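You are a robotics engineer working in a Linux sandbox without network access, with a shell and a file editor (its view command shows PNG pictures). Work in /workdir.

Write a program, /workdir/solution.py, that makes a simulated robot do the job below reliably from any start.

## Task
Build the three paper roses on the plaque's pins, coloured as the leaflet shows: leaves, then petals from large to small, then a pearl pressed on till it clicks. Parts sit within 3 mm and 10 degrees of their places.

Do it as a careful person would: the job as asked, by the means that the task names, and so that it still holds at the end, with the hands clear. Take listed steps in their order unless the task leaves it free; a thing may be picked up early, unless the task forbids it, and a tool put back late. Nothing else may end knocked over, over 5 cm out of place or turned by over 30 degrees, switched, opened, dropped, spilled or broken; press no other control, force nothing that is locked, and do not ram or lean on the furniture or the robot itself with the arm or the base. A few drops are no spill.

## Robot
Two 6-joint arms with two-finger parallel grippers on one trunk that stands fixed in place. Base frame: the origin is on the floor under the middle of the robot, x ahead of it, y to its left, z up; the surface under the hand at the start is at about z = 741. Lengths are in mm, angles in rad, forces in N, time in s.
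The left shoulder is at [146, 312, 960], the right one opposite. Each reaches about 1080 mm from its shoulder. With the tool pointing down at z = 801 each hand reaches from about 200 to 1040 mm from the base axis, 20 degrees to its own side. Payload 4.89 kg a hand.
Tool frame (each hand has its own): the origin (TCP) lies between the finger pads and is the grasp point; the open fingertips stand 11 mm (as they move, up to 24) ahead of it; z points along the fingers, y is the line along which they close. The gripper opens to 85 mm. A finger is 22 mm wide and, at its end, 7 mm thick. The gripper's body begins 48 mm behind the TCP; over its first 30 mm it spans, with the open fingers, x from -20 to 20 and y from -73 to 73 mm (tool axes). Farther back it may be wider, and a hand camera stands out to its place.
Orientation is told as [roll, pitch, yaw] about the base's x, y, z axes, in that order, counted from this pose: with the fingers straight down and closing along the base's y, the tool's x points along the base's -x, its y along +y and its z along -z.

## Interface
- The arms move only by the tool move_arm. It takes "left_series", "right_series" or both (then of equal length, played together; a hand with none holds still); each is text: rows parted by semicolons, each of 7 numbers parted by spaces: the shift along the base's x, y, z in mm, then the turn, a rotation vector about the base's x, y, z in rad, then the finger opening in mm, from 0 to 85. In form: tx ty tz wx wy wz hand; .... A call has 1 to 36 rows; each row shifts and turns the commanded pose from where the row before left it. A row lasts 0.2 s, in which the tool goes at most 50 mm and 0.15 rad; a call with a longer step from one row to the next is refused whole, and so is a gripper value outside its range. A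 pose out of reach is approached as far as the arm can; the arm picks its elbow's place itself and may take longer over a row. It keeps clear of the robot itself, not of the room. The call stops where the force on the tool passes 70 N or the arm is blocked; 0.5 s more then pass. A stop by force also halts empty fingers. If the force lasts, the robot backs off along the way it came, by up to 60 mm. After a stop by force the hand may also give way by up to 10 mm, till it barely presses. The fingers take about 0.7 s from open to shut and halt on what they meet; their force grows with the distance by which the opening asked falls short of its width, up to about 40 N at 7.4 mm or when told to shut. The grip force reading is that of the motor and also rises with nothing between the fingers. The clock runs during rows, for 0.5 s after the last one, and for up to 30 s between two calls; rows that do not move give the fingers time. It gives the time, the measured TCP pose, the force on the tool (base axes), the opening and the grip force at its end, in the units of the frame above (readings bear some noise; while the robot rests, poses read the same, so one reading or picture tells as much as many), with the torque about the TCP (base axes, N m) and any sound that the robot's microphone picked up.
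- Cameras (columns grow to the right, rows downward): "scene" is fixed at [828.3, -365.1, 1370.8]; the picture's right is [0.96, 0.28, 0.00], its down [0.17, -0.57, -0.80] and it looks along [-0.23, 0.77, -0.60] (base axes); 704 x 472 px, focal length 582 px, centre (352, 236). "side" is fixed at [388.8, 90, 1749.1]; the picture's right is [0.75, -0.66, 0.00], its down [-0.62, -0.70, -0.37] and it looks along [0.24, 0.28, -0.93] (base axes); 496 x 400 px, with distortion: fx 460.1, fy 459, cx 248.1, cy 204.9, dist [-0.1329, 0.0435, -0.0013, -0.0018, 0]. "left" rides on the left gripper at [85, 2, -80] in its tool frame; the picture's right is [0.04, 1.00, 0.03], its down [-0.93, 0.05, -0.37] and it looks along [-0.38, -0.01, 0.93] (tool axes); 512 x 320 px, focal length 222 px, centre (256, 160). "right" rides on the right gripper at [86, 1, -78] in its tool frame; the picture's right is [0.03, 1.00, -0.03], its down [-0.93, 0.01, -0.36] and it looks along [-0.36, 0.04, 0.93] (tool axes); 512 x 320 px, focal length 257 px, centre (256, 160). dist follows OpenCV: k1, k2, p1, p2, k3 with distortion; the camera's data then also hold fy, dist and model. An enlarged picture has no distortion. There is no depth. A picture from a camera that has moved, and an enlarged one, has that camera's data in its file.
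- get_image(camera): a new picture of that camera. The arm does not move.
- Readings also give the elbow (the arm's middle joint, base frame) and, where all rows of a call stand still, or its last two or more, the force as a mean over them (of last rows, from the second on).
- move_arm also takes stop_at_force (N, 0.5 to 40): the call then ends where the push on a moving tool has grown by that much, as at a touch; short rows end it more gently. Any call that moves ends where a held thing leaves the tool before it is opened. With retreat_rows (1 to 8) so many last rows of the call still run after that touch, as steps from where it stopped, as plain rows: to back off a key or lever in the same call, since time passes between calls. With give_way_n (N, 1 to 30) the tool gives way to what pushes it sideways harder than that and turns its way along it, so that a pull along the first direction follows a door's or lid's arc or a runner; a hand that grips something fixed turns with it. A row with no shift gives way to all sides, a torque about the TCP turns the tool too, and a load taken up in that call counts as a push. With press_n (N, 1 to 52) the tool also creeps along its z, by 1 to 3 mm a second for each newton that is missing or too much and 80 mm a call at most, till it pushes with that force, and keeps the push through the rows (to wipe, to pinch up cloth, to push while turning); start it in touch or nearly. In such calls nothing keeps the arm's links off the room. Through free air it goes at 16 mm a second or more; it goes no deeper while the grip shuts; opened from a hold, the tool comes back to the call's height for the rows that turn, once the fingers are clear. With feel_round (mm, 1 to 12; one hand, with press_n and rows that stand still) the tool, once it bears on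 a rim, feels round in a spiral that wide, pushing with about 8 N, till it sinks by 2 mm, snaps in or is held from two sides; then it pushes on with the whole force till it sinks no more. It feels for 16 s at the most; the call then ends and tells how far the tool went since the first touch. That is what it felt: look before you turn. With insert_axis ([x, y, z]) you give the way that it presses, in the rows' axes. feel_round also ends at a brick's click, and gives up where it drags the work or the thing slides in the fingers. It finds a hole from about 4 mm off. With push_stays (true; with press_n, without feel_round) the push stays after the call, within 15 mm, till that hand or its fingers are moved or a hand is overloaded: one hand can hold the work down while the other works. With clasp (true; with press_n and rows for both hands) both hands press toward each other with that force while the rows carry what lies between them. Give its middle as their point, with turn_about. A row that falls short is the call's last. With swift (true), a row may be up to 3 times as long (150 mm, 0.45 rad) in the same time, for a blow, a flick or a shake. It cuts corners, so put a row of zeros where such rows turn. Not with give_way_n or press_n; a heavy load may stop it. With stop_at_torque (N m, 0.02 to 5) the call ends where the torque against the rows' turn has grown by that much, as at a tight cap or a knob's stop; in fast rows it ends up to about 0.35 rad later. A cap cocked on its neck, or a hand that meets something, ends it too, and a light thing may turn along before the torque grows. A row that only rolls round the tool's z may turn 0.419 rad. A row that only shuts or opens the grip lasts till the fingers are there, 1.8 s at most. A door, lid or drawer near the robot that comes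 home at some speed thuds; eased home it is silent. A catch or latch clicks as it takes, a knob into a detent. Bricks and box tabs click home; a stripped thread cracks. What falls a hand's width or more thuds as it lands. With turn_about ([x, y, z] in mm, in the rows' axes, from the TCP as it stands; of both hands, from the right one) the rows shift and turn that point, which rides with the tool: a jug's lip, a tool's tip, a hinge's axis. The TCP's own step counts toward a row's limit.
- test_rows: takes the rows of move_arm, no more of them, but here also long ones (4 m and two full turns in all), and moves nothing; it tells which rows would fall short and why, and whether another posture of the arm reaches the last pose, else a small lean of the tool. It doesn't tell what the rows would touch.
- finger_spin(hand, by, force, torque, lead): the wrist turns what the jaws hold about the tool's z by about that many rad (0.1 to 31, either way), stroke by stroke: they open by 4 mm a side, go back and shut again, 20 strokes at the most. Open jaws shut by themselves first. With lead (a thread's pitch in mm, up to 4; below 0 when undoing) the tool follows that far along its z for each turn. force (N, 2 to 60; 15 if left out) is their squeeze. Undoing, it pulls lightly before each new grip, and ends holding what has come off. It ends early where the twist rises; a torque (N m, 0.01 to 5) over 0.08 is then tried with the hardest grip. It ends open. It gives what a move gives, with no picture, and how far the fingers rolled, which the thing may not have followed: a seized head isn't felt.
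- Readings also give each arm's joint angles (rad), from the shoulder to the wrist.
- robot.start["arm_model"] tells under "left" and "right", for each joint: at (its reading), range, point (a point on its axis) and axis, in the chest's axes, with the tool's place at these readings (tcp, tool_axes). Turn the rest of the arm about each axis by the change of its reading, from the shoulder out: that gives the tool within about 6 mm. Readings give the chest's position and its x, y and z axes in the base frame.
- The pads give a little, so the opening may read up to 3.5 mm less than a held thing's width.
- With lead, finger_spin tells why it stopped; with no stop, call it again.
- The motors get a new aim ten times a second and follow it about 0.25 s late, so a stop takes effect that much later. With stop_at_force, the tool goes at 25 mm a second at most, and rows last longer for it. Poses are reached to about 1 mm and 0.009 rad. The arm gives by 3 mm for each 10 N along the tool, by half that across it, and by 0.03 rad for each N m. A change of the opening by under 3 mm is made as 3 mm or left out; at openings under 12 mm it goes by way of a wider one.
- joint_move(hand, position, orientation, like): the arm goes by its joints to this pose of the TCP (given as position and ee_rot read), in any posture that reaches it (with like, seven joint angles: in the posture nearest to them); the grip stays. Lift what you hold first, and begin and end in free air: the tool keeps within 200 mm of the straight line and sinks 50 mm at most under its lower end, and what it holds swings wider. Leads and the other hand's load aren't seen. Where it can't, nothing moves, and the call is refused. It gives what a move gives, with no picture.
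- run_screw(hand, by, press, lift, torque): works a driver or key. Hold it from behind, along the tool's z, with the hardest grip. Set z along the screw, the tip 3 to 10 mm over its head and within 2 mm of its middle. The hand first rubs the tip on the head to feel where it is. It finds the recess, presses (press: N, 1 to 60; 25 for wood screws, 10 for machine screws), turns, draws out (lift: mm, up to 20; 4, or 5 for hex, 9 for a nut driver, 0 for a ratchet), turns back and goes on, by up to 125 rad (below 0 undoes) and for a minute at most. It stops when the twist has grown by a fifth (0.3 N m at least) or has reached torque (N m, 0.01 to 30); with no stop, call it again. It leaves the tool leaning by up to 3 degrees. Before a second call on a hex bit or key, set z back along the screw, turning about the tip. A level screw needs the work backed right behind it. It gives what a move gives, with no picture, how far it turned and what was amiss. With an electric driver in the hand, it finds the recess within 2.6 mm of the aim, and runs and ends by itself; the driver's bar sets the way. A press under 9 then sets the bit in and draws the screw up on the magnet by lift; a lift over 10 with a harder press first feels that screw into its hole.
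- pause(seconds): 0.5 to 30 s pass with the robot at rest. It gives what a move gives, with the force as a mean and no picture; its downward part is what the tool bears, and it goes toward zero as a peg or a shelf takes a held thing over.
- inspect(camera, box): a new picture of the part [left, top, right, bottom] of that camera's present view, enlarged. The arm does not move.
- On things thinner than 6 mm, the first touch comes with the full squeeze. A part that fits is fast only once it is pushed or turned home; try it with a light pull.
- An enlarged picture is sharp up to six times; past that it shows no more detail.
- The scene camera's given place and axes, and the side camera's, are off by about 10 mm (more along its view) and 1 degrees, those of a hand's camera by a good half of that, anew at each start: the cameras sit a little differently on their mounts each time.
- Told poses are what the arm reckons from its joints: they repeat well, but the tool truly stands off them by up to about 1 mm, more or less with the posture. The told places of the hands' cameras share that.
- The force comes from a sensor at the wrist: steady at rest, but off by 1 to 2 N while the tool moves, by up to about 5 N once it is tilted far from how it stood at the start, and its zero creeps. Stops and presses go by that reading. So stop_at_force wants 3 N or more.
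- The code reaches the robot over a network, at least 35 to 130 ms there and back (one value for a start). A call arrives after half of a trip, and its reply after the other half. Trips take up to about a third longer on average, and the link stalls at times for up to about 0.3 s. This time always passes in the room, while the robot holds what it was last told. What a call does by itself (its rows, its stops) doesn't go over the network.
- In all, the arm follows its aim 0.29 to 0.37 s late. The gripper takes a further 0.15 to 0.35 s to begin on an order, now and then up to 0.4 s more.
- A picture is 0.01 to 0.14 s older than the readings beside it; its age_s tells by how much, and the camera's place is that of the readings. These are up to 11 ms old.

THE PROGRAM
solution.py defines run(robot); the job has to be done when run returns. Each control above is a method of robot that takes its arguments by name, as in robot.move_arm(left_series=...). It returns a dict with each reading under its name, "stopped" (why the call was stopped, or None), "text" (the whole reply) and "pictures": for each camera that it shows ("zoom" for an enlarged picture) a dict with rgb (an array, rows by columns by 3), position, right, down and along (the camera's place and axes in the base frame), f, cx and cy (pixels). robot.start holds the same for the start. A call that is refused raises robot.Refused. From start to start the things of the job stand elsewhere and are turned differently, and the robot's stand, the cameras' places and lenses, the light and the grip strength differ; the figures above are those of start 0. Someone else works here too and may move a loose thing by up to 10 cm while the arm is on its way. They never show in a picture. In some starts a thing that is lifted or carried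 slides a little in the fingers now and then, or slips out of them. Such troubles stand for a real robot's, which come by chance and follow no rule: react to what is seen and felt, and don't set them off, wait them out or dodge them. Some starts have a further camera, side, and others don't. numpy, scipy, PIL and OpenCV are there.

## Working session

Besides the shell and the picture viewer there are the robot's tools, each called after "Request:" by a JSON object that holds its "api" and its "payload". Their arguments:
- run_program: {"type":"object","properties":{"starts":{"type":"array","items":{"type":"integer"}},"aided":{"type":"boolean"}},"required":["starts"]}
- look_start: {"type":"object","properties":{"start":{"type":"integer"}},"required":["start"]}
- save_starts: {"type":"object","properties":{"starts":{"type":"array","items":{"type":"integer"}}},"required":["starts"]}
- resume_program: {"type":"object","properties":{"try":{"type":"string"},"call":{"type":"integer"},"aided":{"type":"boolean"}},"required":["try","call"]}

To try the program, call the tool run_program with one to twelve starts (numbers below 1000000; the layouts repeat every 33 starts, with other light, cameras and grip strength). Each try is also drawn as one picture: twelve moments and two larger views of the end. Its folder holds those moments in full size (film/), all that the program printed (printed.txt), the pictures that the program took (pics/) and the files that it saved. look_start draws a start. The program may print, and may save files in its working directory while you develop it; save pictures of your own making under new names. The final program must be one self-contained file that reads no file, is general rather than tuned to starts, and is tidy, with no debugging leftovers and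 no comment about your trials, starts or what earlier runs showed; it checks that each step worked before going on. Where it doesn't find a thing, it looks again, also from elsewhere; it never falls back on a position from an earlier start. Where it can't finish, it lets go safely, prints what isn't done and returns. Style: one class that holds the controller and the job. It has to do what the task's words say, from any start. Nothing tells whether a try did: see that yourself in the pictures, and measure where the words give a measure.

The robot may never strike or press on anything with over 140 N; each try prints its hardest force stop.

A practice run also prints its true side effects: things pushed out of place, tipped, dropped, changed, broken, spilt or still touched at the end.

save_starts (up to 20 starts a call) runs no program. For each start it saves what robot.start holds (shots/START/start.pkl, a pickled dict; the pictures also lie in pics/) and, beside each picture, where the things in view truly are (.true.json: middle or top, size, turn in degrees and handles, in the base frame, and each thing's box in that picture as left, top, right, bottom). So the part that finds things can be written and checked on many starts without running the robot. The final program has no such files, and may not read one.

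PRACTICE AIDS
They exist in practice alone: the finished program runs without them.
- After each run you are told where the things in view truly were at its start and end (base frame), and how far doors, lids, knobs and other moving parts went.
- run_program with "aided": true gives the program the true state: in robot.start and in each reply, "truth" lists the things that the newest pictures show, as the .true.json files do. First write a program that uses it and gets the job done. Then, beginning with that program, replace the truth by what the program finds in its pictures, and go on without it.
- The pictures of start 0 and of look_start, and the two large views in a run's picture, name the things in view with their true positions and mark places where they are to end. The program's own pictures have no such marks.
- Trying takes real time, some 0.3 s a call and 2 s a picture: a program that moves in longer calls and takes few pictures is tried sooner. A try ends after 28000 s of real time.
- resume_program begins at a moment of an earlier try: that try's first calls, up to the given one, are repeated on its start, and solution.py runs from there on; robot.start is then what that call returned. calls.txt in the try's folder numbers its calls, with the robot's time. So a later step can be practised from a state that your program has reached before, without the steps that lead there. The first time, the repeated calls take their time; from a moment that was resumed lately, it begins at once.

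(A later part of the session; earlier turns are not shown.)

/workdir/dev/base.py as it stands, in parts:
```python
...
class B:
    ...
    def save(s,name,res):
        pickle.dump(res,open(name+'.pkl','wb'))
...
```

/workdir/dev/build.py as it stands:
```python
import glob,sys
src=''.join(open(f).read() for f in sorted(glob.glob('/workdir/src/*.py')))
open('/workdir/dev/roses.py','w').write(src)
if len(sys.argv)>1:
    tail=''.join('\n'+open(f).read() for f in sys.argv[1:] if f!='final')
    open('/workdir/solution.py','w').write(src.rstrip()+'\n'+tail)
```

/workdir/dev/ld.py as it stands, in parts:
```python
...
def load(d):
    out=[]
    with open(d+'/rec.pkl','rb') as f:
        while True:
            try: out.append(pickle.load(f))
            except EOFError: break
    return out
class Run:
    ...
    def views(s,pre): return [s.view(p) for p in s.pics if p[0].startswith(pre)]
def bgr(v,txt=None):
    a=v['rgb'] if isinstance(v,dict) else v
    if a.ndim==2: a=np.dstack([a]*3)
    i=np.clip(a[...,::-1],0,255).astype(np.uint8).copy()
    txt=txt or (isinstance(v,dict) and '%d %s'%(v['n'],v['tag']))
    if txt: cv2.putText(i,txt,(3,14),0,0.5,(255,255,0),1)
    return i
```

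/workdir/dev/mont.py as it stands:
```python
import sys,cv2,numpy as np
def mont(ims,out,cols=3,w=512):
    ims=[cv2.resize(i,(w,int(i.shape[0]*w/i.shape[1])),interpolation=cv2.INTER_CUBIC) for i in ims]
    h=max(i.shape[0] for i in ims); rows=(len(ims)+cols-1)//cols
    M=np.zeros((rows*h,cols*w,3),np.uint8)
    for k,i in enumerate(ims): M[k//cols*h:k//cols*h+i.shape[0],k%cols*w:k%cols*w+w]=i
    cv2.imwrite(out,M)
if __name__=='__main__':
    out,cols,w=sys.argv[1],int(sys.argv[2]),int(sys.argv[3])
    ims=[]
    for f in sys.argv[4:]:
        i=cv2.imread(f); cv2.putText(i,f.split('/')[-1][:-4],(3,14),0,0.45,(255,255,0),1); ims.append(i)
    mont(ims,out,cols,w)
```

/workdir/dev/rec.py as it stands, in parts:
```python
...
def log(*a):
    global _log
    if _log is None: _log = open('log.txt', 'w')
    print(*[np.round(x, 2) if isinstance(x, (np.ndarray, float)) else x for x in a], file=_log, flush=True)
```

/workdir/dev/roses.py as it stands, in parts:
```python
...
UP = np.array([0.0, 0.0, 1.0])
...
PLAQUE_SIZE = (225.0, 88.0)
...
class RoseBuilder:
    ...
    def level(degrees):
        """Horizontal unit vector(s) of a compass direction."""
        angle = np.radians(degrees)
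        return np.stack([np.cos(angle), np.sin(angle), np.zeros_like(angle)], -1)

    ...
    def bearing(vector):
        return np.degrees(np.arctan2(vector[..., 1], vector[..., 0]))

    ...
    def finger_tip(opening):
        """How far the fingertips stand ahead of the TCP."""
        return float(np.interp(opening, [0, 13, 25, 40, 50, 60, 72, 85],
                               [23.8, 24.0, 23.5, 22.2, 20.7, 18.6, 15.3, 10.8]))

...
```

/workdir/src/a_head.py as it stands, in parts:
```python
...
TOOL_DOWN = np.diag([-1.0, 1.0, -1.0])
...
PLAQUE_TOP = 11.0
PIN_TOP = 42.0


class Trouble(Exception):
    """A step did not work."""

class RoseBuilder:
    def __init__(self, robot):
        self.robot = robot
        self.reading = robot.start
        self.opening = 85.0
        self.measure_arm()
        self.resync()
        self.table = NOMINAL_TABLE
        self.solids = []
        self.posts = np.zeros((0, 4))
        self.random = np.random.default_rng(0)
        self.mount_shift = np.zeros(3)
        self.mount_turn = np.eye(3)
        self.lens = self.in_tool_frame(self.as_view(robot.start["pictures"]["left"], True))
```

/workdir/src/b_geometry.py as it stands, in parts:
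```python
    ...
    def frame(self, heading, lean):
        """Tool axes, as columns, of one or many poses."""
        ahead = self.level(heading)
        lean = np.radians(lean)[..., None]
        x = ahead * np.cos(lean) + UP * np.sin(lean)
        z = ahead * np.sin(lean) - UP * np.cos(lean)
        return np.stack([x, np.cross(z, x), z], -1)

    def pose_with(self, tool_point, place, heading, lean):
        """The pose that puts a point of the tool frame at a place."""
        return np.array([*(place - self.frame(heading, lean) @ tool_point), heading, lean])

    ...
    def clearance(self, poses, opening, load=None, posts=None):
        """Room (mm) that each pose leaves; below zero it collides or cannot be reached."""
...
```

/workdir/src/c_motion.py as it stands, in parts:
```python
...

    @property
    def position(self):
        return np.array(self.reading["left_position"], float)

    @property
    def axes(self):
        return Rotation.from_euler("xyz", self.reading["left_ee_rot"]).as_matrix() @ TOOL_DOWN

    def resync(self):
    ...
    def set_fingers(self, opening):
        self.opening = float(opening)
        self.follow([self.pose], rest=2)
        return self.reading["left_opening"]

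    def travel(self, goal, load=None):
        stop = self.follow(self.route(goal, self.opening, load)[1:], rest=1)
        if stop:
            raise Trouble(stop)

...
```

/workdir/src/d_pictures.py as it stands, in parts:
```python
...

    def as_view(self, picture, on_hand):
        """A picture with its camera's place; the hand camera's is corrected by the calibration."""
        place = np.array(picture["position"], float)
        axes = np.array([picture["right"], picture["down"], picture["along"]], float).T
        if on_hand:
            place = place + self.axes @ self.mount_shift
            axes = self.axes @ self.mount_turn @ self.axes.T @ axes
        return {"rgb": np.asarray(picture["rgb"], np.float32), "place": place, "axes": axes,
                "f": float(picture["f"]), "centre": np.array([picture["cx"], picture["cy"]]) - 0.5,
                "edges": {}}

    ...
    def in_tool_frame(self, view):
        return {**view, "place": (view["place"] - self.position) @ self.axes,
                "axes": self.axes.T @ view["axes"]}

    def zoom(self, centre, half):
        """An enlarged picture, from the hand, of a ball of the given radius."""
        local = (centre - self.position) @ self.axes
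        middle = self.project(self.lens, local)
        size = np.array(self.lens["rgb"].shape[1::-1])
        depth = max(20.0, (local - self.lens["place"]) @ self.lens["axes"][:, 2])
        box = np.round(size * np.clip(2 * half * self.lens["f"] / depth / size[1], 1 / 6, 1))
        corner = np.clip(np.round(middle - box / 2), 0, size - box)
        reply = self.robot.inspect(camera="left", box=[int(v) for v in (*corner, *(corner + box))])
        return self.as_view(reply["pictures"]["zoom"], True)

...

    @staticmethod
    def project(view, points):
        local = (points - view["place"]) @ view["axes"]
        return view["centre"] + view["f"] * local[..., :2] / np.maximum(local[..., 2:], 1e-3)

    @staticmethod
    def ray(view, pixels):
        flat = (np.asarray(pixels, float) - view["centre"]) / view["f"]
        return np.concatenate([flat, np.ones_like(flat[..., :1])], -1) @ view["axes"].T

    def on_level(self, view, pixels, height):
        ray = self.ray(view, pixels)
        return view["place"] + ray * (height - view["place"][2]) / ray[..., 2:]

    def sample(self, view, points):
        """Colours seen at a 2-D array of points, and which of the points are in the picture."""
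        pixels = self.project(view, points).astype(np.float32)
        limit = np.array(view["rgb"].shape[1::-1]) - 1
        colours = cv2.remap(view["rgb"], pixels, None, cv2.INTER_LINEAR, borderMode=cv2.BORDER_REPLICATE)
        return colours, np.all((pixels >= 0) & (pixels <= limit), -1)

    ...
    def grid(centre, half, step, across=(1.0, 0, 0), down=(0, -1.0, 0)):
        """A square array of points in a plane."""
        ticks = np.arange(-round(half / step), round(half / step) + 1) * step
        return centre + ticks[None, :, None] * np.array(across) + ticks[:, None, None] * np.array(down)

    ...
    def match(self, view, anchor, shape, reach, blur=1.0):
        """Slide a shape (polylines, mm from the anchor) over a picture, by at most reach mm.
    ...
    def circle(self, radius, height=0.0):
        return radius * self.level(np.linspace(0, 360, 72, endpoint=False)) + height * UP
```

View /tmp/m1.png

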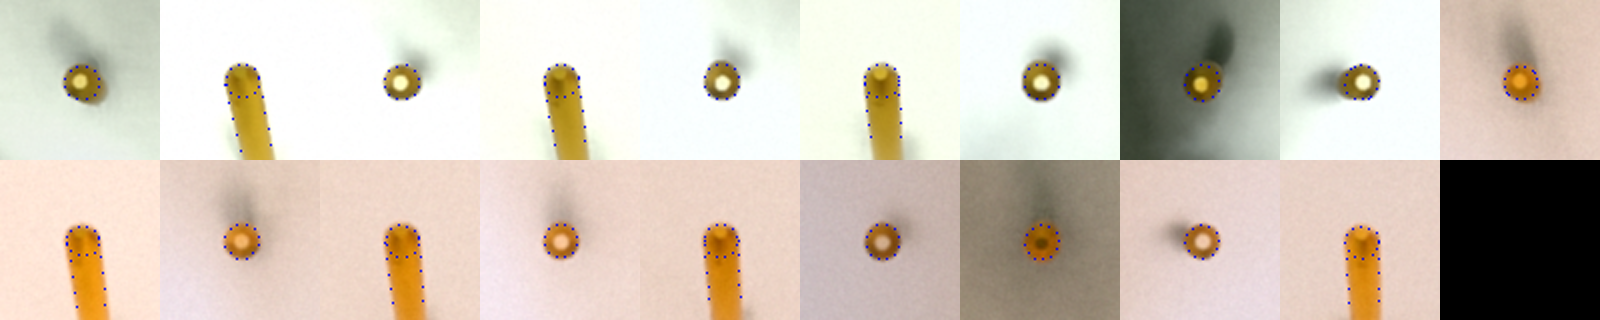

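```bash
cd /workdir && cat > /tmp/t3.py <<'E'
import sys; sys.path.insert(0,'/workdir/dev')
from ld import *
def pin_shape(b,v,P,r=1.75,ch=3,fl=0.8):
    away=(P-v['place']); side=b.level(b.bearing(away)+90)*r; n=int(np.clip(np.hypot(*away[:2])/-away[2]*100,0,30))
    sh=[b.circle(r,-ch),b.circle(fl)[::2]]
    if n>2: sh+=[np.linspace(s*side-ch*UP,s*side-20*UP,n) for s in(-1,1)]
    return sh
def shape(side,th=6.9,w=19):
    P=np.array([[1,side*th,-5],[0,side*th,0],[0,0,0],[-w,0,0]],float)
    return [np.linspace(a,b,22)[2:-2] for a,b in zip(P,P[1:])]
for s in (1,3,7,16):
    R=Run(f'/workdir/runs/018_start{s}'); b=R.b
    pl=[t for t in R.T.values() if 'plaque' in t['name']][0]; d=pl['yaw']+180; U,V=b.level(d-90),b.level(d)
    pins={k:np.array([*pl['centre'][:2],pl['foot_top_z'][1]])+9.5*U+pl['size'][0]*0.3225*k*V for k in(-1,0,1)}
    for rnd in range(3):
        obs=[]; fo=[]
        for v in R.views('pin'):
            k=int(v['tag'][3:].split('_')[0]); P=pins[k]
            for it in range(2):
                res=[(*b.match(v,P,pin_shape(b,v,P,*r),14),r) for r in ([(a,c,f) for a in(1.7,1.8,1.9) for c in (1.5,2,2.5,3,4) for f in (.7,.8,.9)] if it and rnd==2 else [()])]; sc,px,r=max(res,key=lambda r:r[0]); P=b.on_level(v,px,P[2])
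            b.reading=v['rd']; obs.append((k,b.in_tool_frame(v),b.position,b.axes,px,v['tag'],sc,r))
        for g in (70,40,14):
            for side,v in zip((-1,1),R.views('fing%d'%g)[1:]):
                t=b.in_tool_frame(v); o=v['rd']['left_opening']
                A=np.array([9.5,side*o/2,b.finger_tip(o)])
                rs=[(*b.match(t,A,shape(side,th),10 if rnd==0 else 3,1.2),th) for th in np.arange(6,8.1,.2)]
                sc,px,th=max(rs,key=lambda r:r[0]); fo.append((t,A,px,th))
        def res(x):
            T=Rotation.from_rotvec(x[3:6]).as_matrix(); out=[(x[:3]+b.mount_shift)/15,x[3:6]/0.02]
            for k,t,p,A,px,*_ in obs:
                c={**t,'place':t['place']+x[:3],'axes':T@t['axes']}; L=(pins[k]+x[9+3*k:12+3*k]-p)@A
                out.append((b.project(c,L)-px)/c['f']*np.linalg.norm(L-c['place'])/0.2)
            for t,L,px,th in fo:
                c={**t,'place':t['place']+x[:3],'axes':T@t['axes']}; L=L+[x[15],x[16]*np.sign(L[1])+x[17],0]
                out.append((b.project(c,L)-px)/c['f']*np.linalg.norm(L-c['place'])/0.2)
            return np.concatenate(out)
        o=least_squares(res,np.zeros(18),loss='soft_l1'); x=o.x
        b.mount_shift=b.mount_shift+x[:3]; b.mount_turn=Rotation.from_rotvec(x[3:6]).as_matrix()@b.mount_turn
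    print(s,pl['size'],'shift',b.mount_shift,'turn',Rotation.from_matrix(b.mount_turn).as_rotvec()*57.3,'\n  pins',x[6:15],'finger',x[15:],'\n  res',o.fun[-12:]*0.2,np.array([f[3] for f in fo]),'\n  ',[(round(float(q[6]),2),q[7]) for q in obs])
    print([l[-60:-20] for l in open(R.d+'/log.txt') if l.startswith('stopped')],pl['foot_top_z'])
E
python3 /tmp/t3.py
```

```text
1 [224.0, 88.0, 42.0] shift [ 1.63 -5.37 -3.7 ] turn [-0.56 -0.11  0.75] 
  pins [ 0.53 -0.23 -0.01 -0.04  0.    0.8  -0.49  0.3   0.44] finger [-0.31 -0.08  0.29] 
  res [ 0.04  0.02  0.15  0.04  0.18 -0.13 -0.08  0.01 -0.42  0.02 -0.05  0.02] [7.4 8.  7.  7.6 7.2 7.2] 
   [(0.71, (1.9, 3, 0.7)), (0.51, (1.9, 2.5, 0.7)), (0.76, (1.8, 1.5, 0.7)), (0.54, (1.8, 2.5, 0.7)), (0.72, (1.9, 1.5, 0.7)), (0.55, (1.9, 2.5, 0.7)), (0.75, (1.9, 4, 0.7)), (0.59, (1.8, 4, 0.7)), (0.72, (1.9, 3, 0.7)), (0.51, (1.8, 2.5, 0.8))]
['ng as the tool got [678.52 197.35 753.1 ', 'ong as the tool got [678.52 197.45 753.1', 'ng as the tool got [678.59 198.94 753.08'] [742.0, 784.0]
3 [233.0, 91.0, 44.0] shift [  6.     1.47 -12.99] turn [-0.03 -0.58  0.75] 
  pins [ 0.17 -0.03  0.34  0.23  0.01  0.77  0.44  0.37  0.27] finger [-0.28  0.02  0.02] 
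  res [ 0.01  0.05  0.04 -0.    0.06  0.02 -0.03 -0.06 -0.06  0.01 -0.02 -0.03] [7.4 7.6 7.  7.2 6.8 6.8] 
   [(0.56, (1.9, 3, 0.7)), (0.49, (1.8, 2, 0.9)), (0.65, (1.9, 4, 0.8)), (0.49, (1.9, 3, 0.8)), (0.62, (1.9, 4, 0.8)), (0.5, (1.8, 2.5, 0.7)), (0.65, (1.9, 4, 0.8)), (0.53, (1.9, 4, 0.7)), (0.58, (1.9, 2.5, 0.8))]
['ng as the tool got [543.76 277.33 746.08', 'g as the tool got [542.96 277.03 746.28]', 'g as the tool got [543.16 276.72 745.99]'] [734.0, 778.0]
7 [223.0, 87.0, 42.0] shift [ 0.32 -3.13 -3.85] turn [ 0.1  -0.57  0.1 ] 
  pins [-1.01  0.2   0.03 -0.55  0.4  -0.11 -0.04  0.46 -0.06] finger [-0.47 -0.05  0.1 ] 
  res [ 0.04  0.03  0.03 -0.04 -0.04 -0.02 -0.02  0.01 -0.    0.02 -0.01  0.  ] [7.4 8.  7.2 7.4 6.8 6.8] 
   [(0.74, (1.9, 4, 0.7)), (0.52, (1.8, 2.5, 0.7)), (0.72, (1.8, 2.5, 0.7)), (0.51, (1.8, 2.5, 0.7)), (0.69, (1.9, 2, 0.7)), (0.52, (1.8, 2.5, 0.7)), (0.75, (1.9, 1.5, 0.7)), (0.73, (1.9, 4, 0.7)), (0.67, (1.9, 4, 0.7)), (0.51, (1.8, 2.5, 0.7))]
['ng as the tool got [728.51 380.22 749.99', 'ng as the tool got [728.41 380.82 749.99', 'ng as the tool got [729.81 381.12 749.79'] [739.0, 781.0]
16 [225.0, 88.0, 42.0] shift [ 1.78  2.01 -1.97] turn [ 0.29 -0.25  0.36] 
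  pins [ 0.29 -0.37  0.11  0.17 -0.24  0.46  0.03 -0.4  -0.34] finger [-1.06  0.22 -0.21] 
  res [-0.01  0.02  0.05  0.    0.05  0.02 -0.15 -0.05 -0.03  0.02  0.06 -0.02] [8.  7.4 7.4 7.  7.  6.6] 
   [(0.48, (1.8, 4, 0.7)), (0.43, (1.7, 1.5, 0.9)), (0.58, (1.8, 4, 0.7)), (0.43, (1.7, 2, 0.9)), (0.61, (1.8, 1.5, 0.7)), (0.42, (1.7, 2.5, 0.7)), (0.63, (1.8, 4, 0.7)), (0.49, (1.7, 2.5, 0.7)), (0.61, (1.8, 4, 0.8)), (0.45, (1.7, 2.5, 0.7))]
['ong as the tool got [711.53  94.63 741.3', 'ong as the tool got [711.76  94.69 741.4', 'ong as the tool got [711.83  96.03 741.4'] [731.0, 773.0]
```

```bash
cd /workdir && cat > src/e_calib.py <<'E'
    # ------------------------------------------------------------------ calibration

    def sight_fingers(self, shots, reach):
        """Where the corners of the finger pads show: (view in the tool frame, corner, pixel)."""
        sightings = []
        for picture, reading, side in shots:
            view = self.in_tool_frame(self.as_view(picture, reading), reading)
            opening = reading["left_opening"]
            corner = np.array([9.1, side * opening / 2, self.finger_tip(opening)])
            knots = np.array([[2, side * 6.8, -5], [0, side * 6.8, 0], [0, 0, 0], [-18, 0, 0]])
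            shape = [np.linspace(a, b, 22)[2:-2] for a, b in zip(knots, knots[1:])]
            score, pixel = self.match(view, corner, shape, reach, 1.0 + reach / 12)
            if score > 0.4:
                sightings.append((self.as_view(picture), reading, corner, pixel))
        return sightings

    def pin_shape(self, view, tip):
        away = tip - view["place"]
        side = PIN_RADIUS * self.level(self.bearing(away) + 90)
        count = int(min(100 * np.hypot(*away[:2]) / -away[2], 30))
        shape = [self.circle(PIN_RADIUS, -2.5), self.circle(0.72)[::3]]
        if count > 3:
            shape += [np.linspace(edge - 2.5 * UP, edge - 20 * UP, count) for edge in (side, -side)]
        return shape

    def adjust(self, fingers, pins):
        """Fit the hand camera's mount, and the tips of the pins, to all sightings."""
        def misfit(values):
            self.mount_shift = values[:3]
            self.mount_turn = Rotation.from_rotvec(values[3:6]).as_matrix()
            self.pins = values[6:].reshape(-1, 3)
            errors = [values[:3] / 10, values[3:6] / 0.01, (values - guess)[6:] / 100]
            for raw, reading, what, pixel in fingers + pins:
                position, axes = self.tool_of(reading)
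                view = self.corrected(raw, reading)
                point = self.pins[what] if np.isscalar(what) else position + axes @ what
                size = np.linalg.norm(point - view["place"]) / view["f"]
                errors.append((self.project(view, point) - pixel) * size / 0.25)
            return np.concatenate(errors)

        guess = np.r_[self.mount_shift, Rotation.from_matrix(self.mount_turn).as_rotvec(), self.pins.ravel()]
        return np.median(abs(misfit(least_squares(misfit, guess, loss="soft_l1").x)[len(guess):]))

    def calibrate_on_fingers(self):
        shots = []
        for opening in (70, 30):
            self.set_fingers(opening)
            for side in (-1, 1):
                pad = self.position + self.axes @ [4, side * (opening / 2 + 4), 16]
                shots.append((self.enlarge(pad, 24), self.reading, side))
        for reach in (16, 5):
            fingers = self.sight_fingers(shots, reach)
            if len(fingers) < 3 or self.adjust(fingers, []) > 2:
                raise Trouble("the fingers do not show clearly in the hand's camera")
        return fingers

    def locate_pins(self, fingers):
        """Sight the pins from three sides, which also completes the camera's calibration."""
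        middle, direction = self.plaque
        row = middle + np.outer([1, 0, -1], PIN_PITCH * self.level(direction))
        self.pins = row + (PIN_TOP - PLAQUE_TOP) * UP
        sightings = []
        for heading, slant in ((170, 0), (100, 10), (30, 30)):
            self.go_to_see(self.pins[1], 290, slant=slant, heading=heading)
            for index, tip in enumerate(self.pins):
                picture = self.enlarge(tip, 25)
                view = self.as_view(picture, self.reading)
                for reach in (17, 3):
                    score, pixel = self.match(view, tip, self.pin_shape(view, tip), reach)
                    tip = self.on_level(view, pixel, tip[2])
                if score > 0.25:
                    sightings.append((self.as_view(picture), self.reading, index, pixel))
            misfit = self.adjust(fingers, sightings)
        gaps = np.diff(self.pins, axis=0)
        self.scale = np.linalg.norm(gaps.mean(0)) / PIN_PITCH
        if len(sightings) < 7 or misfit > 1.5 or abs(self.scale - 1) > 0.1 or np.ptp(gaps, axis=0).max() > 3:
            raise Trouble("the pins do not show clearly")
        self.pins[:, 2] = self.pins[:, 2].mean()
        self.table = self.pins[0, 2] - PIN_TOP * self.scale

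E
python3 - <<'E'
p='/workdir/src/d_pictures.py'; s=open(p).read()
a=s.index('    def as_view'); b=s.index('    @staticmethod\n    def project')
s=s[:a]+'''    def as_view(self, picture, reading=None):
        """A picture with its camera's data; with the hand's reading, these are calibrated."""
        view = {"rgb": np.asarray(picture["rgb"], np.float32), "edges": {}, "f": float(picture["f"]),
                "place": np.array(picture["position"], float),
                "axes": np.array([picture["right"], picture["down"], picture["along"]], float).T,
                "centre": np.array([picture["cx"], picture["cy"]]) - 0.5}
        return view if reading is None else self.corrected(view, reading)

    def corrected(self, view, reading):
        _, axes = self.tool_of(reading)
        return {**view, "place": view["place"] + axes @ self.mount_shift,
                "axes": axes @ self.mount_turn @ axes.T @ view["axes"]}

    def in_tool_frame(self, view, reading):
        position, axes = self.tool_of(reading)
        return {**view, "place": (view["place"] - position) @ axes, "axes": axes.T @ view["axes"]}

    def lens(self):
        """The hand's camera in the tool frame."""
        return {**self.mount, "place": self.mount["place"] + self.mount_shift,
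                "axes": self.mount_turn @ self.mount["axes"]}

    def look(self, camera="left"):
        picture = self.robot.get_image(camera=camera)["pictures"][camera]
        return self.as_view(picture, self.reading if camera == "left" else None)

    def enlarge(self, centre, radius):
        """An enlarged picture, from the hand, of a ball in the room."""
        lens = self.lens()
        local = (centre - self.position) @ self.axes
        size = np.array(lens["rgb"].shape[1::-1])
        depth = max(20.0, (local - lens["place"]) @ lens["axes"][:, 2])
        box = np.round(size * np.clip(2 * radius * lens["f"] / depth / size[1], 1 / 6, 1))
        corner = np.clip(np.round(self.project(lens, local) - box / 2), 0, size - box)
        reply = self.robot.inspect(camera="left", box=[int(v) for v in (*corner, *(corner + box))])
        return reply["pictures"]["zoom"]

    def zoom(self, centre, radius):
        return self.as_view(self.enlarge(centre, radius), self.reading)

    def go_to_see(self, target, distance, off_axis=14.0, slant=0.0, heading=None):
        """Bring the camera over a target, which then shows off_axis degrees from the tool's z."""
        heading = self.pose[3] if heading is None else heading
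        angle = np.radians(off_axis)
        point = self.lens()["place"] + distance * np.array([-np.sin(angle), 0, np.cos(angle)])
        poses = np.array([self.pose_with(point, target, turn, off_axis + slant + extra)
                          for turn in HEADINGS for extra in range(-30, 41, 5)])
        cost = abs(poses[:, 4] - off_axis - slant) + abs(poses[:, 3] - heading) / 10
        cost[self.clearance(poses, self.opening) < 10] = np.inf
        if np.isinf(cost.min()):
            raise Trouble("no pose from which to look")
        self.travel(poses[cost.argmin()])

'''+s[b:]
open(p,'w').write(s)
p='/workdir/src/a_head.py'; s=open(p).read()
s=s.replace('''        self.lens = self.in_tool_frame(self.as_view(robot.start["pictures"]["left"], True))
''','''        self.mount = self.in_tool_frame(self.as_view(robot.start["pictures"]["left"]), robot.start)
        self.pins = np.zeros((0, 3))
        self.scale = 1.0
''').replace("PIN_TOP = 42.0\n","PIN_TOP = 42.0\nPIN_PITCH = 72.6\nPIN_RADIUS = 1.8\nHEADINGS = range(-20, 420, 10)\n")
open(p,'w').write(s)
p='/workdir/src/b_geometry.py'; s=open(p).read()
s=s.replace('self.lens["place"]','self.lens()["place"]')
open(p,'w').write(s)
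p='/workdir/src/c_motion.py'; s=open(p).read()
s=s.replace('''    @property
    def position(self):
        return np.array(self.reading["left_position"], float)

    @property
    def axes(self):
        return Rotation.from_euler("xyz", self.reading["left_ee_rot"]).as_matrix() @ TOOL_DOWN
''','''    @staticmethod
    def tool_of(reading):
        return (np.array(reading["left_position"], float),
                Rotation.from_euler("xyz", reading["left_ee_rot"]).as_matrix() @ TOOL_DOWN)

    @property
    def position(self):
        return self.tool_of(self.reading)[0]

    @property
    def axes(self):
        return self.tool_of(self.reading)[1]
''')
open(p,'w').write(s)
E
cat >> src/e_room.py <<'E'
    def raised_points(self, views):
        """Points on sharp edges above the table, by sweeping level planes through near views."""
        def detail(view):
            root = np.sqrt(view["rgb"] + 6)
            return cv2.GaussianBlur(root, (0, 0), 0.6) - cv2.GaussianBlur(root, (0, 0), 2.5)

        first, others = views[0], [{**view, "rgb": detail(view)} for view in views[1:]]
        own = detail(first)
        pixels = np.indices(own.shape[:2])[::-1].transpose(1, 2, 0)
        rays = self.ray(first, pixels)
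        rays /= np.maximum(-rays[..., 2:], 0.05)
        drops = 1 / np.linspace(0.9 / (first["place"][2] - self.table), 1 / 130, 90)
        costs = []
        for drop in (*drops, 1e6):
            cost = 0
            for view in others:
                seen, inside = self.sample(view, first["place"] + drop * rays)
                energy = cv2.blur((own ** 2 + seen ** 2).sum(2), (5, 5))
                cost += np.where(inside, cv2.blur(((own - seen) ** 2).sum(2), (5, 5)) / (energy + 1e-3), 1)
            costs.append(cost.astype(np.float32) / len(others))
        riding, costs = costs[-1], np.array(costs[:-1])
        best = costs.argmin(0).clip(1, len(drops) - 2)
        before, least, after = (np.take_along_axis(costs, best[None] + k, 0)[0] for k in (-1, 0, 1))
        rival = np.where(abs(np.arange(len(drops))[:, None, None] - best) > 5, costs, 9).min(0)
        finer = best + np.clip((before - after) / (2 * (before + after - 2 * least) + 1e-6), -1, 1)
        points = first["place"] + np.interp(finer, np.arange(len(drops)), drops)[..., None] * rays
        strength = np.linalg.norm(own, axis=2)
        hand = ndimage.binary_dilation((riding < 0.15) & (strength > 0.6), iterations=7)
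        sure = (least < 0.2) & (rival > 0.12 + 2 * least) & (strength > 0.6) & ~hand
        for view in others:
            sure &= self.sample(view, first["place"] + drops[0] * rays)[1]
        return points[sure & (np.hypot(rays[..., 0], rays[..., 1]) < 2.5)]

E
python3 dev/build.py; cat >> dev/ld.py <<'E'
def calib18(R):
    b=R.b
    shots=[(p[2],p[3],side) for g in (70,40) for side,p in zip((-1,1),[p for p in R.pics if p[0]=='fing%d'%g][1:])]
    for reach in (16,5): f=b.sight_fingers(shots,reach); m=b.adjust(f,[])
    pl=[t for t in R.T.values() if 'plaque' in t['name']][0]; b.table=pl['foot_top_z'][0]; b.plaque=(np.array([*pl['centre'][:2],b.table+11]),pl['yaw']+180)
    return len(f),m
E
cat > /tmp/t4.py <<'E'
import sys; sys.path.insert(0,'/workdir/dev')
from ld import *
ims=[]
for s in (1,3,7,16):
    R=Run(f'/workdir/runs/018_start{s}'); b=R.b; print(calib18(R),b.mount_shift)
    t=time.time(); P=np.vstack([b.raised_points(R.views('st%d'%k)) for k in range(4)]); print(len(P),time.time()-t)
    np.save(f'/tmp/P{s}.npy',P)
    im=np.zeros((1000,1000,3),np.uint8); c=b.plaque[0]
    for p in P[np.argsort(P[:,2])]:
        h=p[2]-b.table; col=(90,90,90) if h<22 else cv2.applyColorMap(np.uint8([[min(255,h*1.3)]]),cv2.COLORMAP_JET)[0,0].tolist()
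        cv2.circle(im,(int(350-(p[1]-c[1])),int(650-(p[0]-c[0]))),1,col,-1)
    ims.append(im)
mont(ims,'/tmp/m1.png',2,800)
E
python3 /tmp/t4.py
```

```text
(4, np.float64(0.3207044487723018)) [ 1.5  -5.15 -4.13]Traceback (most recent call last):
  File "/tmp/t4.py", line 6, in <module>
    t=time.time(); P=np.vstack([b.raised_points(R.views('st%d'%k)) for k in range(4)]); print(len(P),time.time()-t)
                                                ~~~~~~~^^^^^^^^^^
  File "/workdir/dev/ld.py", line 23, in views
    def views(s,pre): return [s.view(p) for p in s.pics if p[0].startswith(pre)]
                              ~~~~~~^^^
  File "/workdir/dev/ld.py", line 22, in view
    s.b.reading=p[3]; v=s.b.as_view(p[2],p[1]=='left'); v['rd']=p[3]; v['tag']=p[0]; v['truth']=p[4]; v['n']=p[5]; return v
                        ~~~~~~~~~~~^^^^^^^^^^^^^^^^^^^
  File "/workdir/dev/roses.py", line 272, in as_view
    return view if reading is None else self.corrected(view, reading)
                                        ~~~~~~~~~~~~~~^^^^^^^^^^^^^^^
  File "/workdir/dev/roses.py", line 275, in corrected
    _, axes = self.tool_of(reading)
              ~~~~~~~~~~~~^^^^^^^^^
  File "/workdir/dev/roses.py", line 209, in tool_of
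    return (np.array(reading["left_position"], float),
                     ~~~~~~~^^^^^^^^^^^^^^^^^
TypeError: 'bool' object is not subscriptable
```

View /tmp/m1.png

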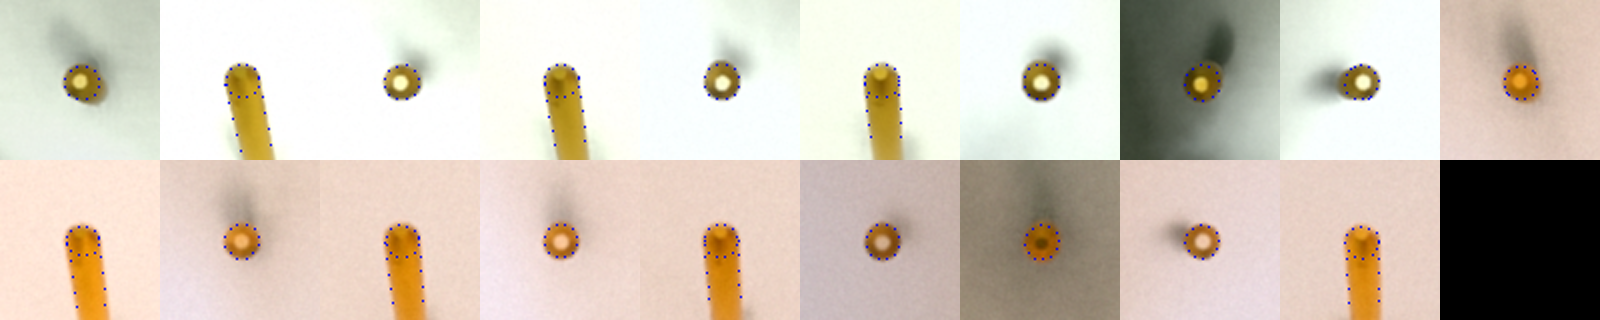

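```bash
cd /workdir && sed -i "s/s.b.as_view(p\[2\],p\[1\]=='left')/s.b.as_view(p[2],p[3] if p[1]=='left' else None)/" dev/ld.py && rm /tmp/m1.png; python3 /tmp/t4.py
```

```text
(4, np.float64(0.3207044487723018)) [ 1.5  -5.15 -4.13]
69121 12.381179571151733
(4, np.float64(0.15952370492522436)) [  4.66   0.51 -13.61]
71805 12.2192063331604
(4, np.float64(0.07682155283060296)) [-0.45 -3.51 -4.67]
73395 12.179722309112549
(4, np.float64(0.2277456395878807)) [ 1.51  1.1  -1.65]
54181 10.794845342636108
```

View /tmp/m1.png

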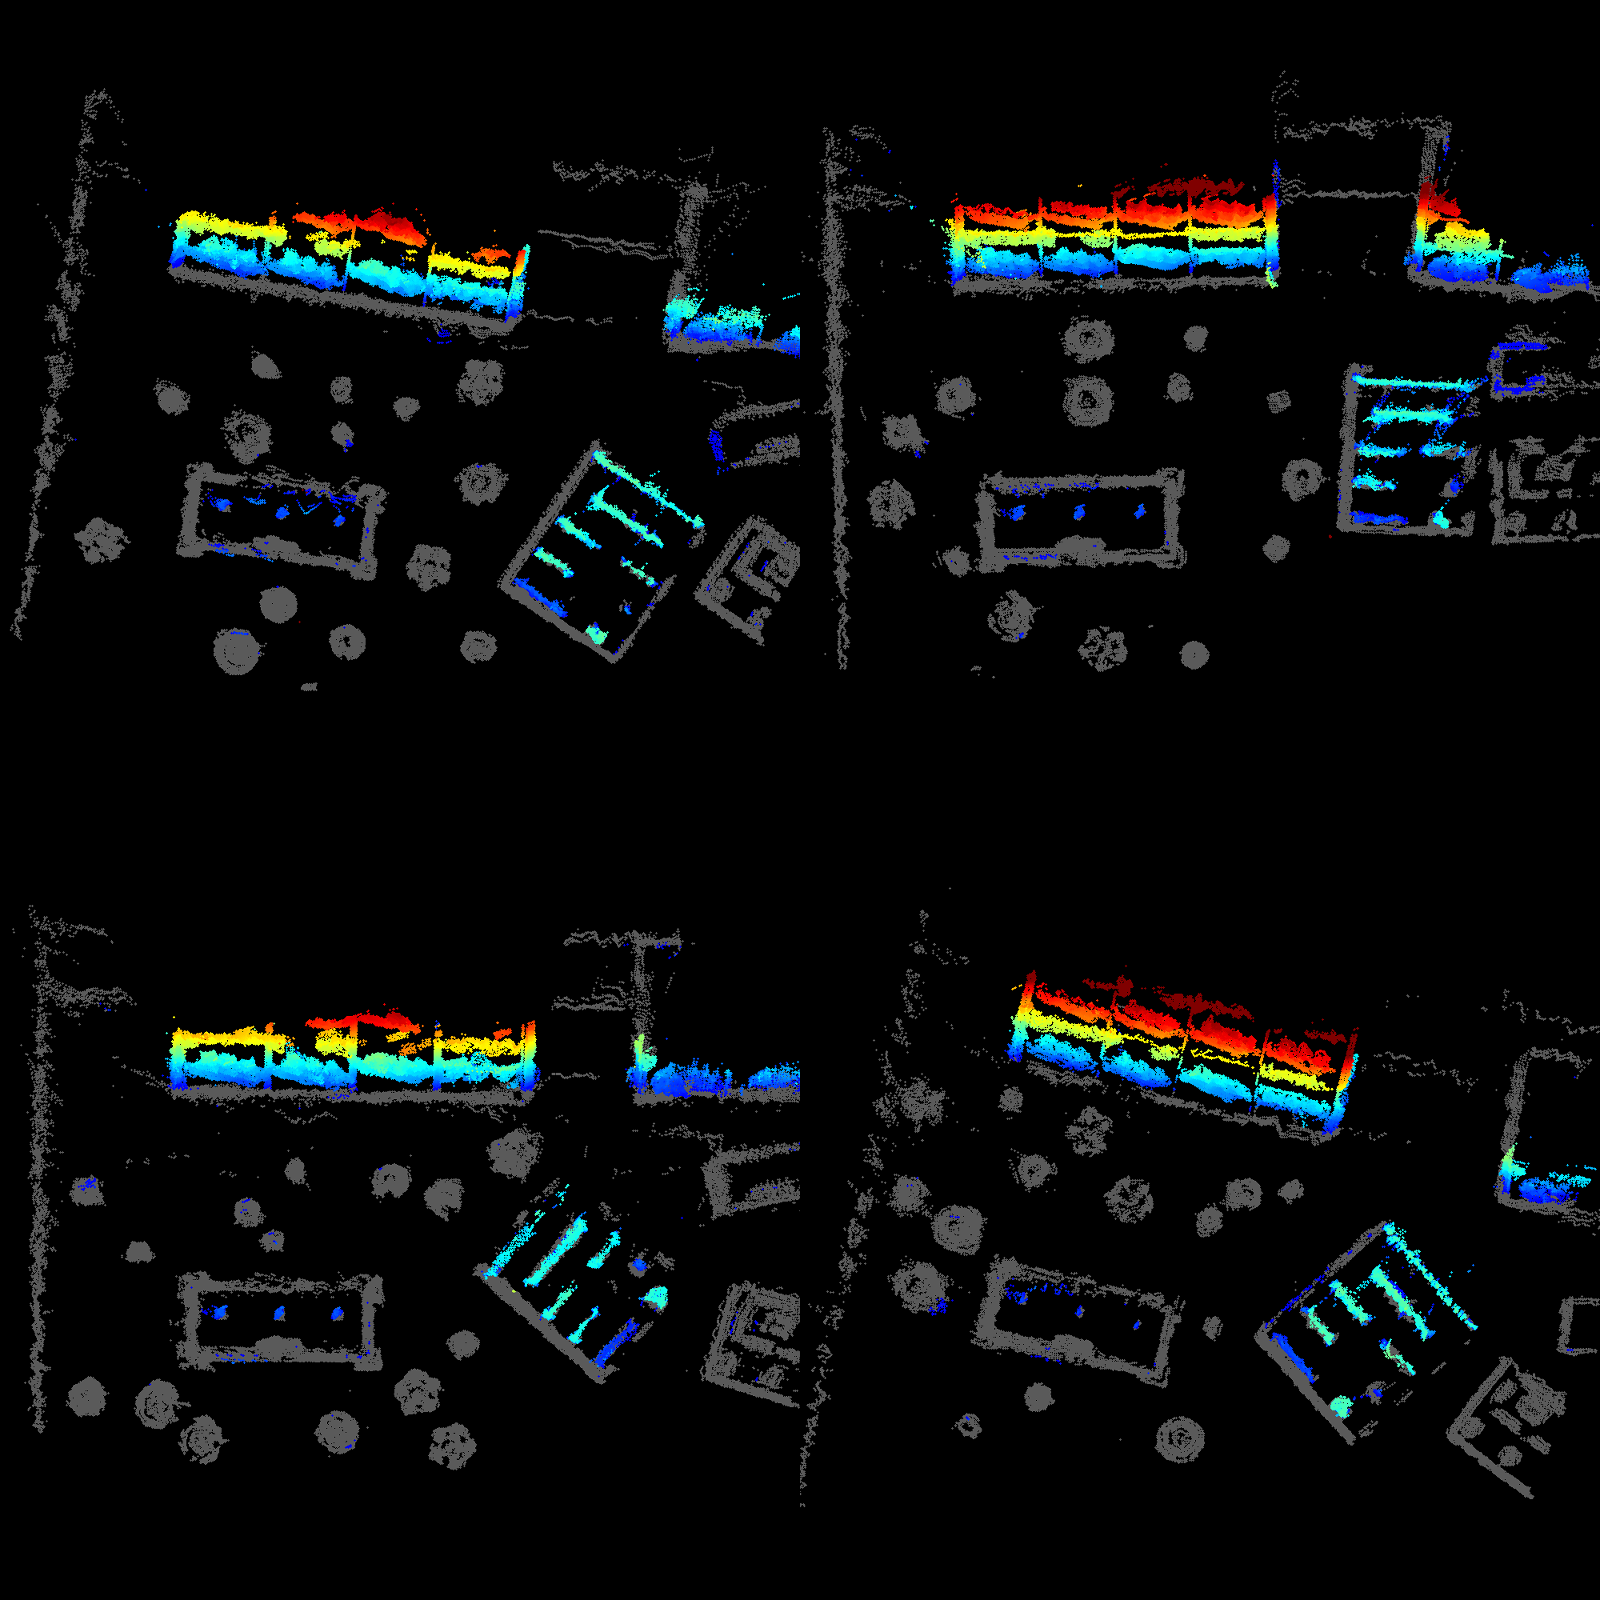

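```bash
cd /workdir && cat > /tmp/t5.py <<'E'
import sys; sys.path.insert(0,'/workdir/dev')
from ld import *
R=Run('/workdir/runs/018_start7'); b=R.b
ims=[]
for n,h in (('leaf',8),('large',11),('medium',12),('small',12)):
    r=pickle.load(open(f'/workdir/runs/006_start0/{n}_a_z.pkl','rb')); v=b.as_view(r['pictures']['zoom'])
    P=b.on_level(v,[256,160],746.8)
    rs=[(*b.match(v,P,[b.circle(a),b.circle(c)],14),a,c) for a in np.arange(2,2.7,.1) for c in np.arange(6,7,.1)]
    sc,px,a,c=max(rs,key=lambda r:r[0]); P=b.on_level(v,px,746.8); print(n,sc,a,c)
    P[2]=741+h
    pts=P+np.arange(30,0,-0.1)[:,None,None]*b.level(np.arange(0,360,0.4))[None]
    im=bgr(b.sample(v,pts)[0]*1.2)
    for k in range(0,300,10): im[k,::(4 if k%50==0 else 20)]=(255,255,255)
    ims.append(im)
for n in('pearl0','pearl1'):
    r=pickle.load(open(f'/workdir/runs/005_start0/{n}_z.pkl','rb')); v=b.as_view(r['pictures']['zoom']); ims.append(bgr(v['rgb'])[60:260])
mont(ims,'/tmp/m1.png',2,900)
E
python3 /tmp/t5.py
```

```text
leaf 0.7203866 2.3000000000000003 6.399999999999999
large 0.68179905 2.3000000000000003 6.399999999999999
medium 0.6618519 2.3000000000000003 6.399999999999999
small 0.7905843 2.3000000000000003 6.399999999999999
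```

View /tmp/m1.png

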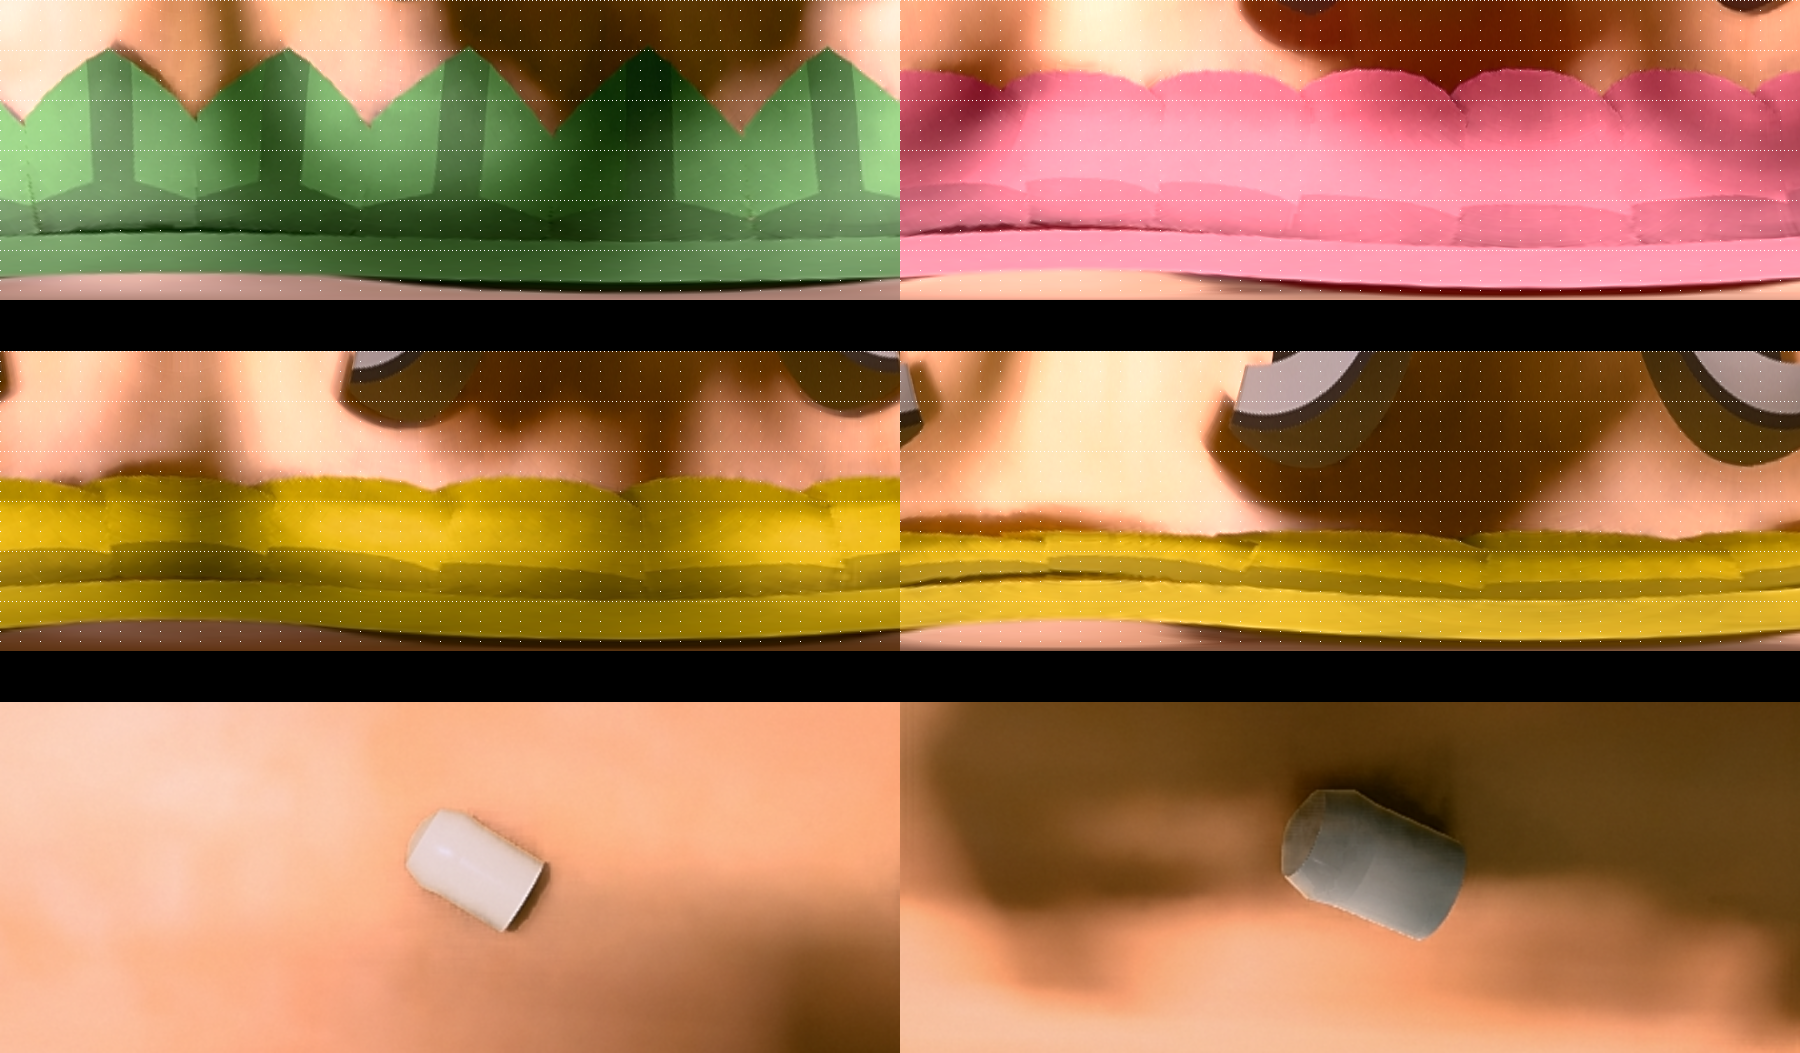

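```bash
cd /workdir && cat >> src/e_room.py <<'E'
    def find_leaflet(self, points):
        """The sloped sheet beyond the plaque: middle of its foot, its axes and its width."""
        middle, direction = self.plaque
        ahead, left = self.level(direction - 90), self.level(direction)
        offset = points - middle
        sheet = points[(offset @ ahead > 150) & (abs(offset @ left) < 400) & (offset[:, 2] > 15)]
        if len(sheet) < 500:
            raise Trouble("the leaflet does not show")
        planes = [(np.cross(b - a, c - a), a) for a, b, c in self.random.choice(sheet, (200, 3))]
        on = max((abs((sheet - a) @ normal) < 4 * np.linalg.norm(normal) for normal, a in planes), key=np.sum)
        centre = sheet[on].mean(0)
        normal = np.linalg.svd(sheet[on] - centre, full_matrices=False)[2][2]
        normal *= np.sign(normal[2])
        across = self.level(self.bearing(normal) + 90)
        upward = np.cross(normal, across)
        spread = np.sort((sheet[on] - centre) @ across)
        runs = np.split(spread[::20], np.flatnonzero(np.diff(spread[::20]) > 25) + 1)
        first, last = max(runs, key=len)[[0, -1]]
        foot = centre + across * (first + last) / 2 + upward * (self.table - centre[2]) / upward[2]
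        return foot, across, upward, last - first

    def map_obstacles(self, points):
        """Wrap the leaflet, and whatever else stands tall on the table, in convex solids."""
        def face(normal, point, margin):
            return [*normal, -normal @ point - margin]

        foot, across, upward, width = self.leaflet
        back = np.cross(UP, across)
        sheet = np.array([face(np.cross(across, upward), foot, 6),
                          face(across, foot, width / 2 + 10), face(-across, foot, width / 2 + 10)])
        middle, direction = self.plaque
        solids = [sheet, np.array([face(-back, foot, -90)]), np.array([face(self.level(direction), middle, -640)])]
        height = points[:, 2] - self.table
        beside = (points @ sheet[:, :3].T + sheet[:, 3]).max(1) > 20
        tall = points[(height > 30) & beside & (self.plaque_distance(points) > 20)]
        tall = tall[cKDTree(tall).query_ball_point(tall, 8, return_length=True) >= 10]
        cells = ((tall[:, :2] - middle[:2]) // 5 + 200).astype(int).clip(0, 399)
        taken = np.zeros((400, 400), bool)
        taken[tuple(cells.T)] = True
        groups = ndimage.label(ndimage.distance_transform_edt(~taken) < 5.5)[0][tuple(cells.T)]
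        for group in np.unique(groups):
            cloud = tall[groups == group]
            if np.sum(cloud[:, 2] > self.table + 50) >= 100:
                skirt = [cloud * [1, 1, 0] + 10 * self.level(turn) + UP * (self.table + rise)
                         for turn in range(0, 360, 60) for rise in (-50, 10)]
                hull = ConvexHull(np.round(np.vstack([cloud, *skirt]) / 4) * 4)
                solids.append(np.unique(hull.equations.round(4), axis=0) - [0, 0, 0, 3])
        return solids

    def plaque_distance(self, points):
        """How far points lie outside the plaque, seen from above."""
        middle, direction = self.plaque
        local = abs((points - middle) @ self.level([direction, direction - 90]).T)
        return (local - self.scale * np.array(PLAQUE_SIZE) / 2).max(-1)

E
python3 dev/build.py; cat > /tmp/t6.py <<'E'
import sys; sys.path.insert(0,'/workdir/dev')
from ld import *
ims=[]
for s in (1,3,7,16):
    R=Run(f'/workdir/runs/018_start{s}'); b=R.b; calib18(R)
    P=np.load(f'/tmp/P{s}.npy'); t=time.time(); b.leaflet=foot,ac,up,w=b.find_leaflet(P); S=b.map_obstacles(P)
    c,d=b.plaque; print((foot-c)@b.level([d-90,d]).T,b.bearing(ac)-d,np.degrees(np.arcsin(up[2])),w,[len(x) for x in S],time.time()-t)
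    v=R.views('st2')[0]; 
    if s in(3,7): ims.append(bgr(b.sample(v,b.grid(foot+up*130,240,0.6,ac,-up))[0][100:650]))
r=pickle.load(open('/workdir/runs/005_start0/leaflet.pkl','rb')); ims.append(list(r['pictures'].values())[0]['rgb'][...,::-1])
mont(ims,'/tmp/m1.png',3,660)
E
python3 /tmp/t6.py
```

```text
[281.75 -38.64] -181.2435856684698 59.282452456280225 441.86244267460404 [3, 1, 1, 81, 100] 0.07953619956970215
[293.11 -48.25] -179.74505026283447 61.041878905613494 410.55741822550993 [3, 1, 1, 53, 74] 0.0908515453338623
[276.46 -86.51] -181.18339804776994 60.14057012964502 455.809997326258 [3, 1, 1, 76, 72] 0.07398414611816406
[289.45 -45.39] -180.10331026050847 60.509915297829565 427.0978371172835 [3, 1, 1, 99, 66] 0.06584334373474121
```

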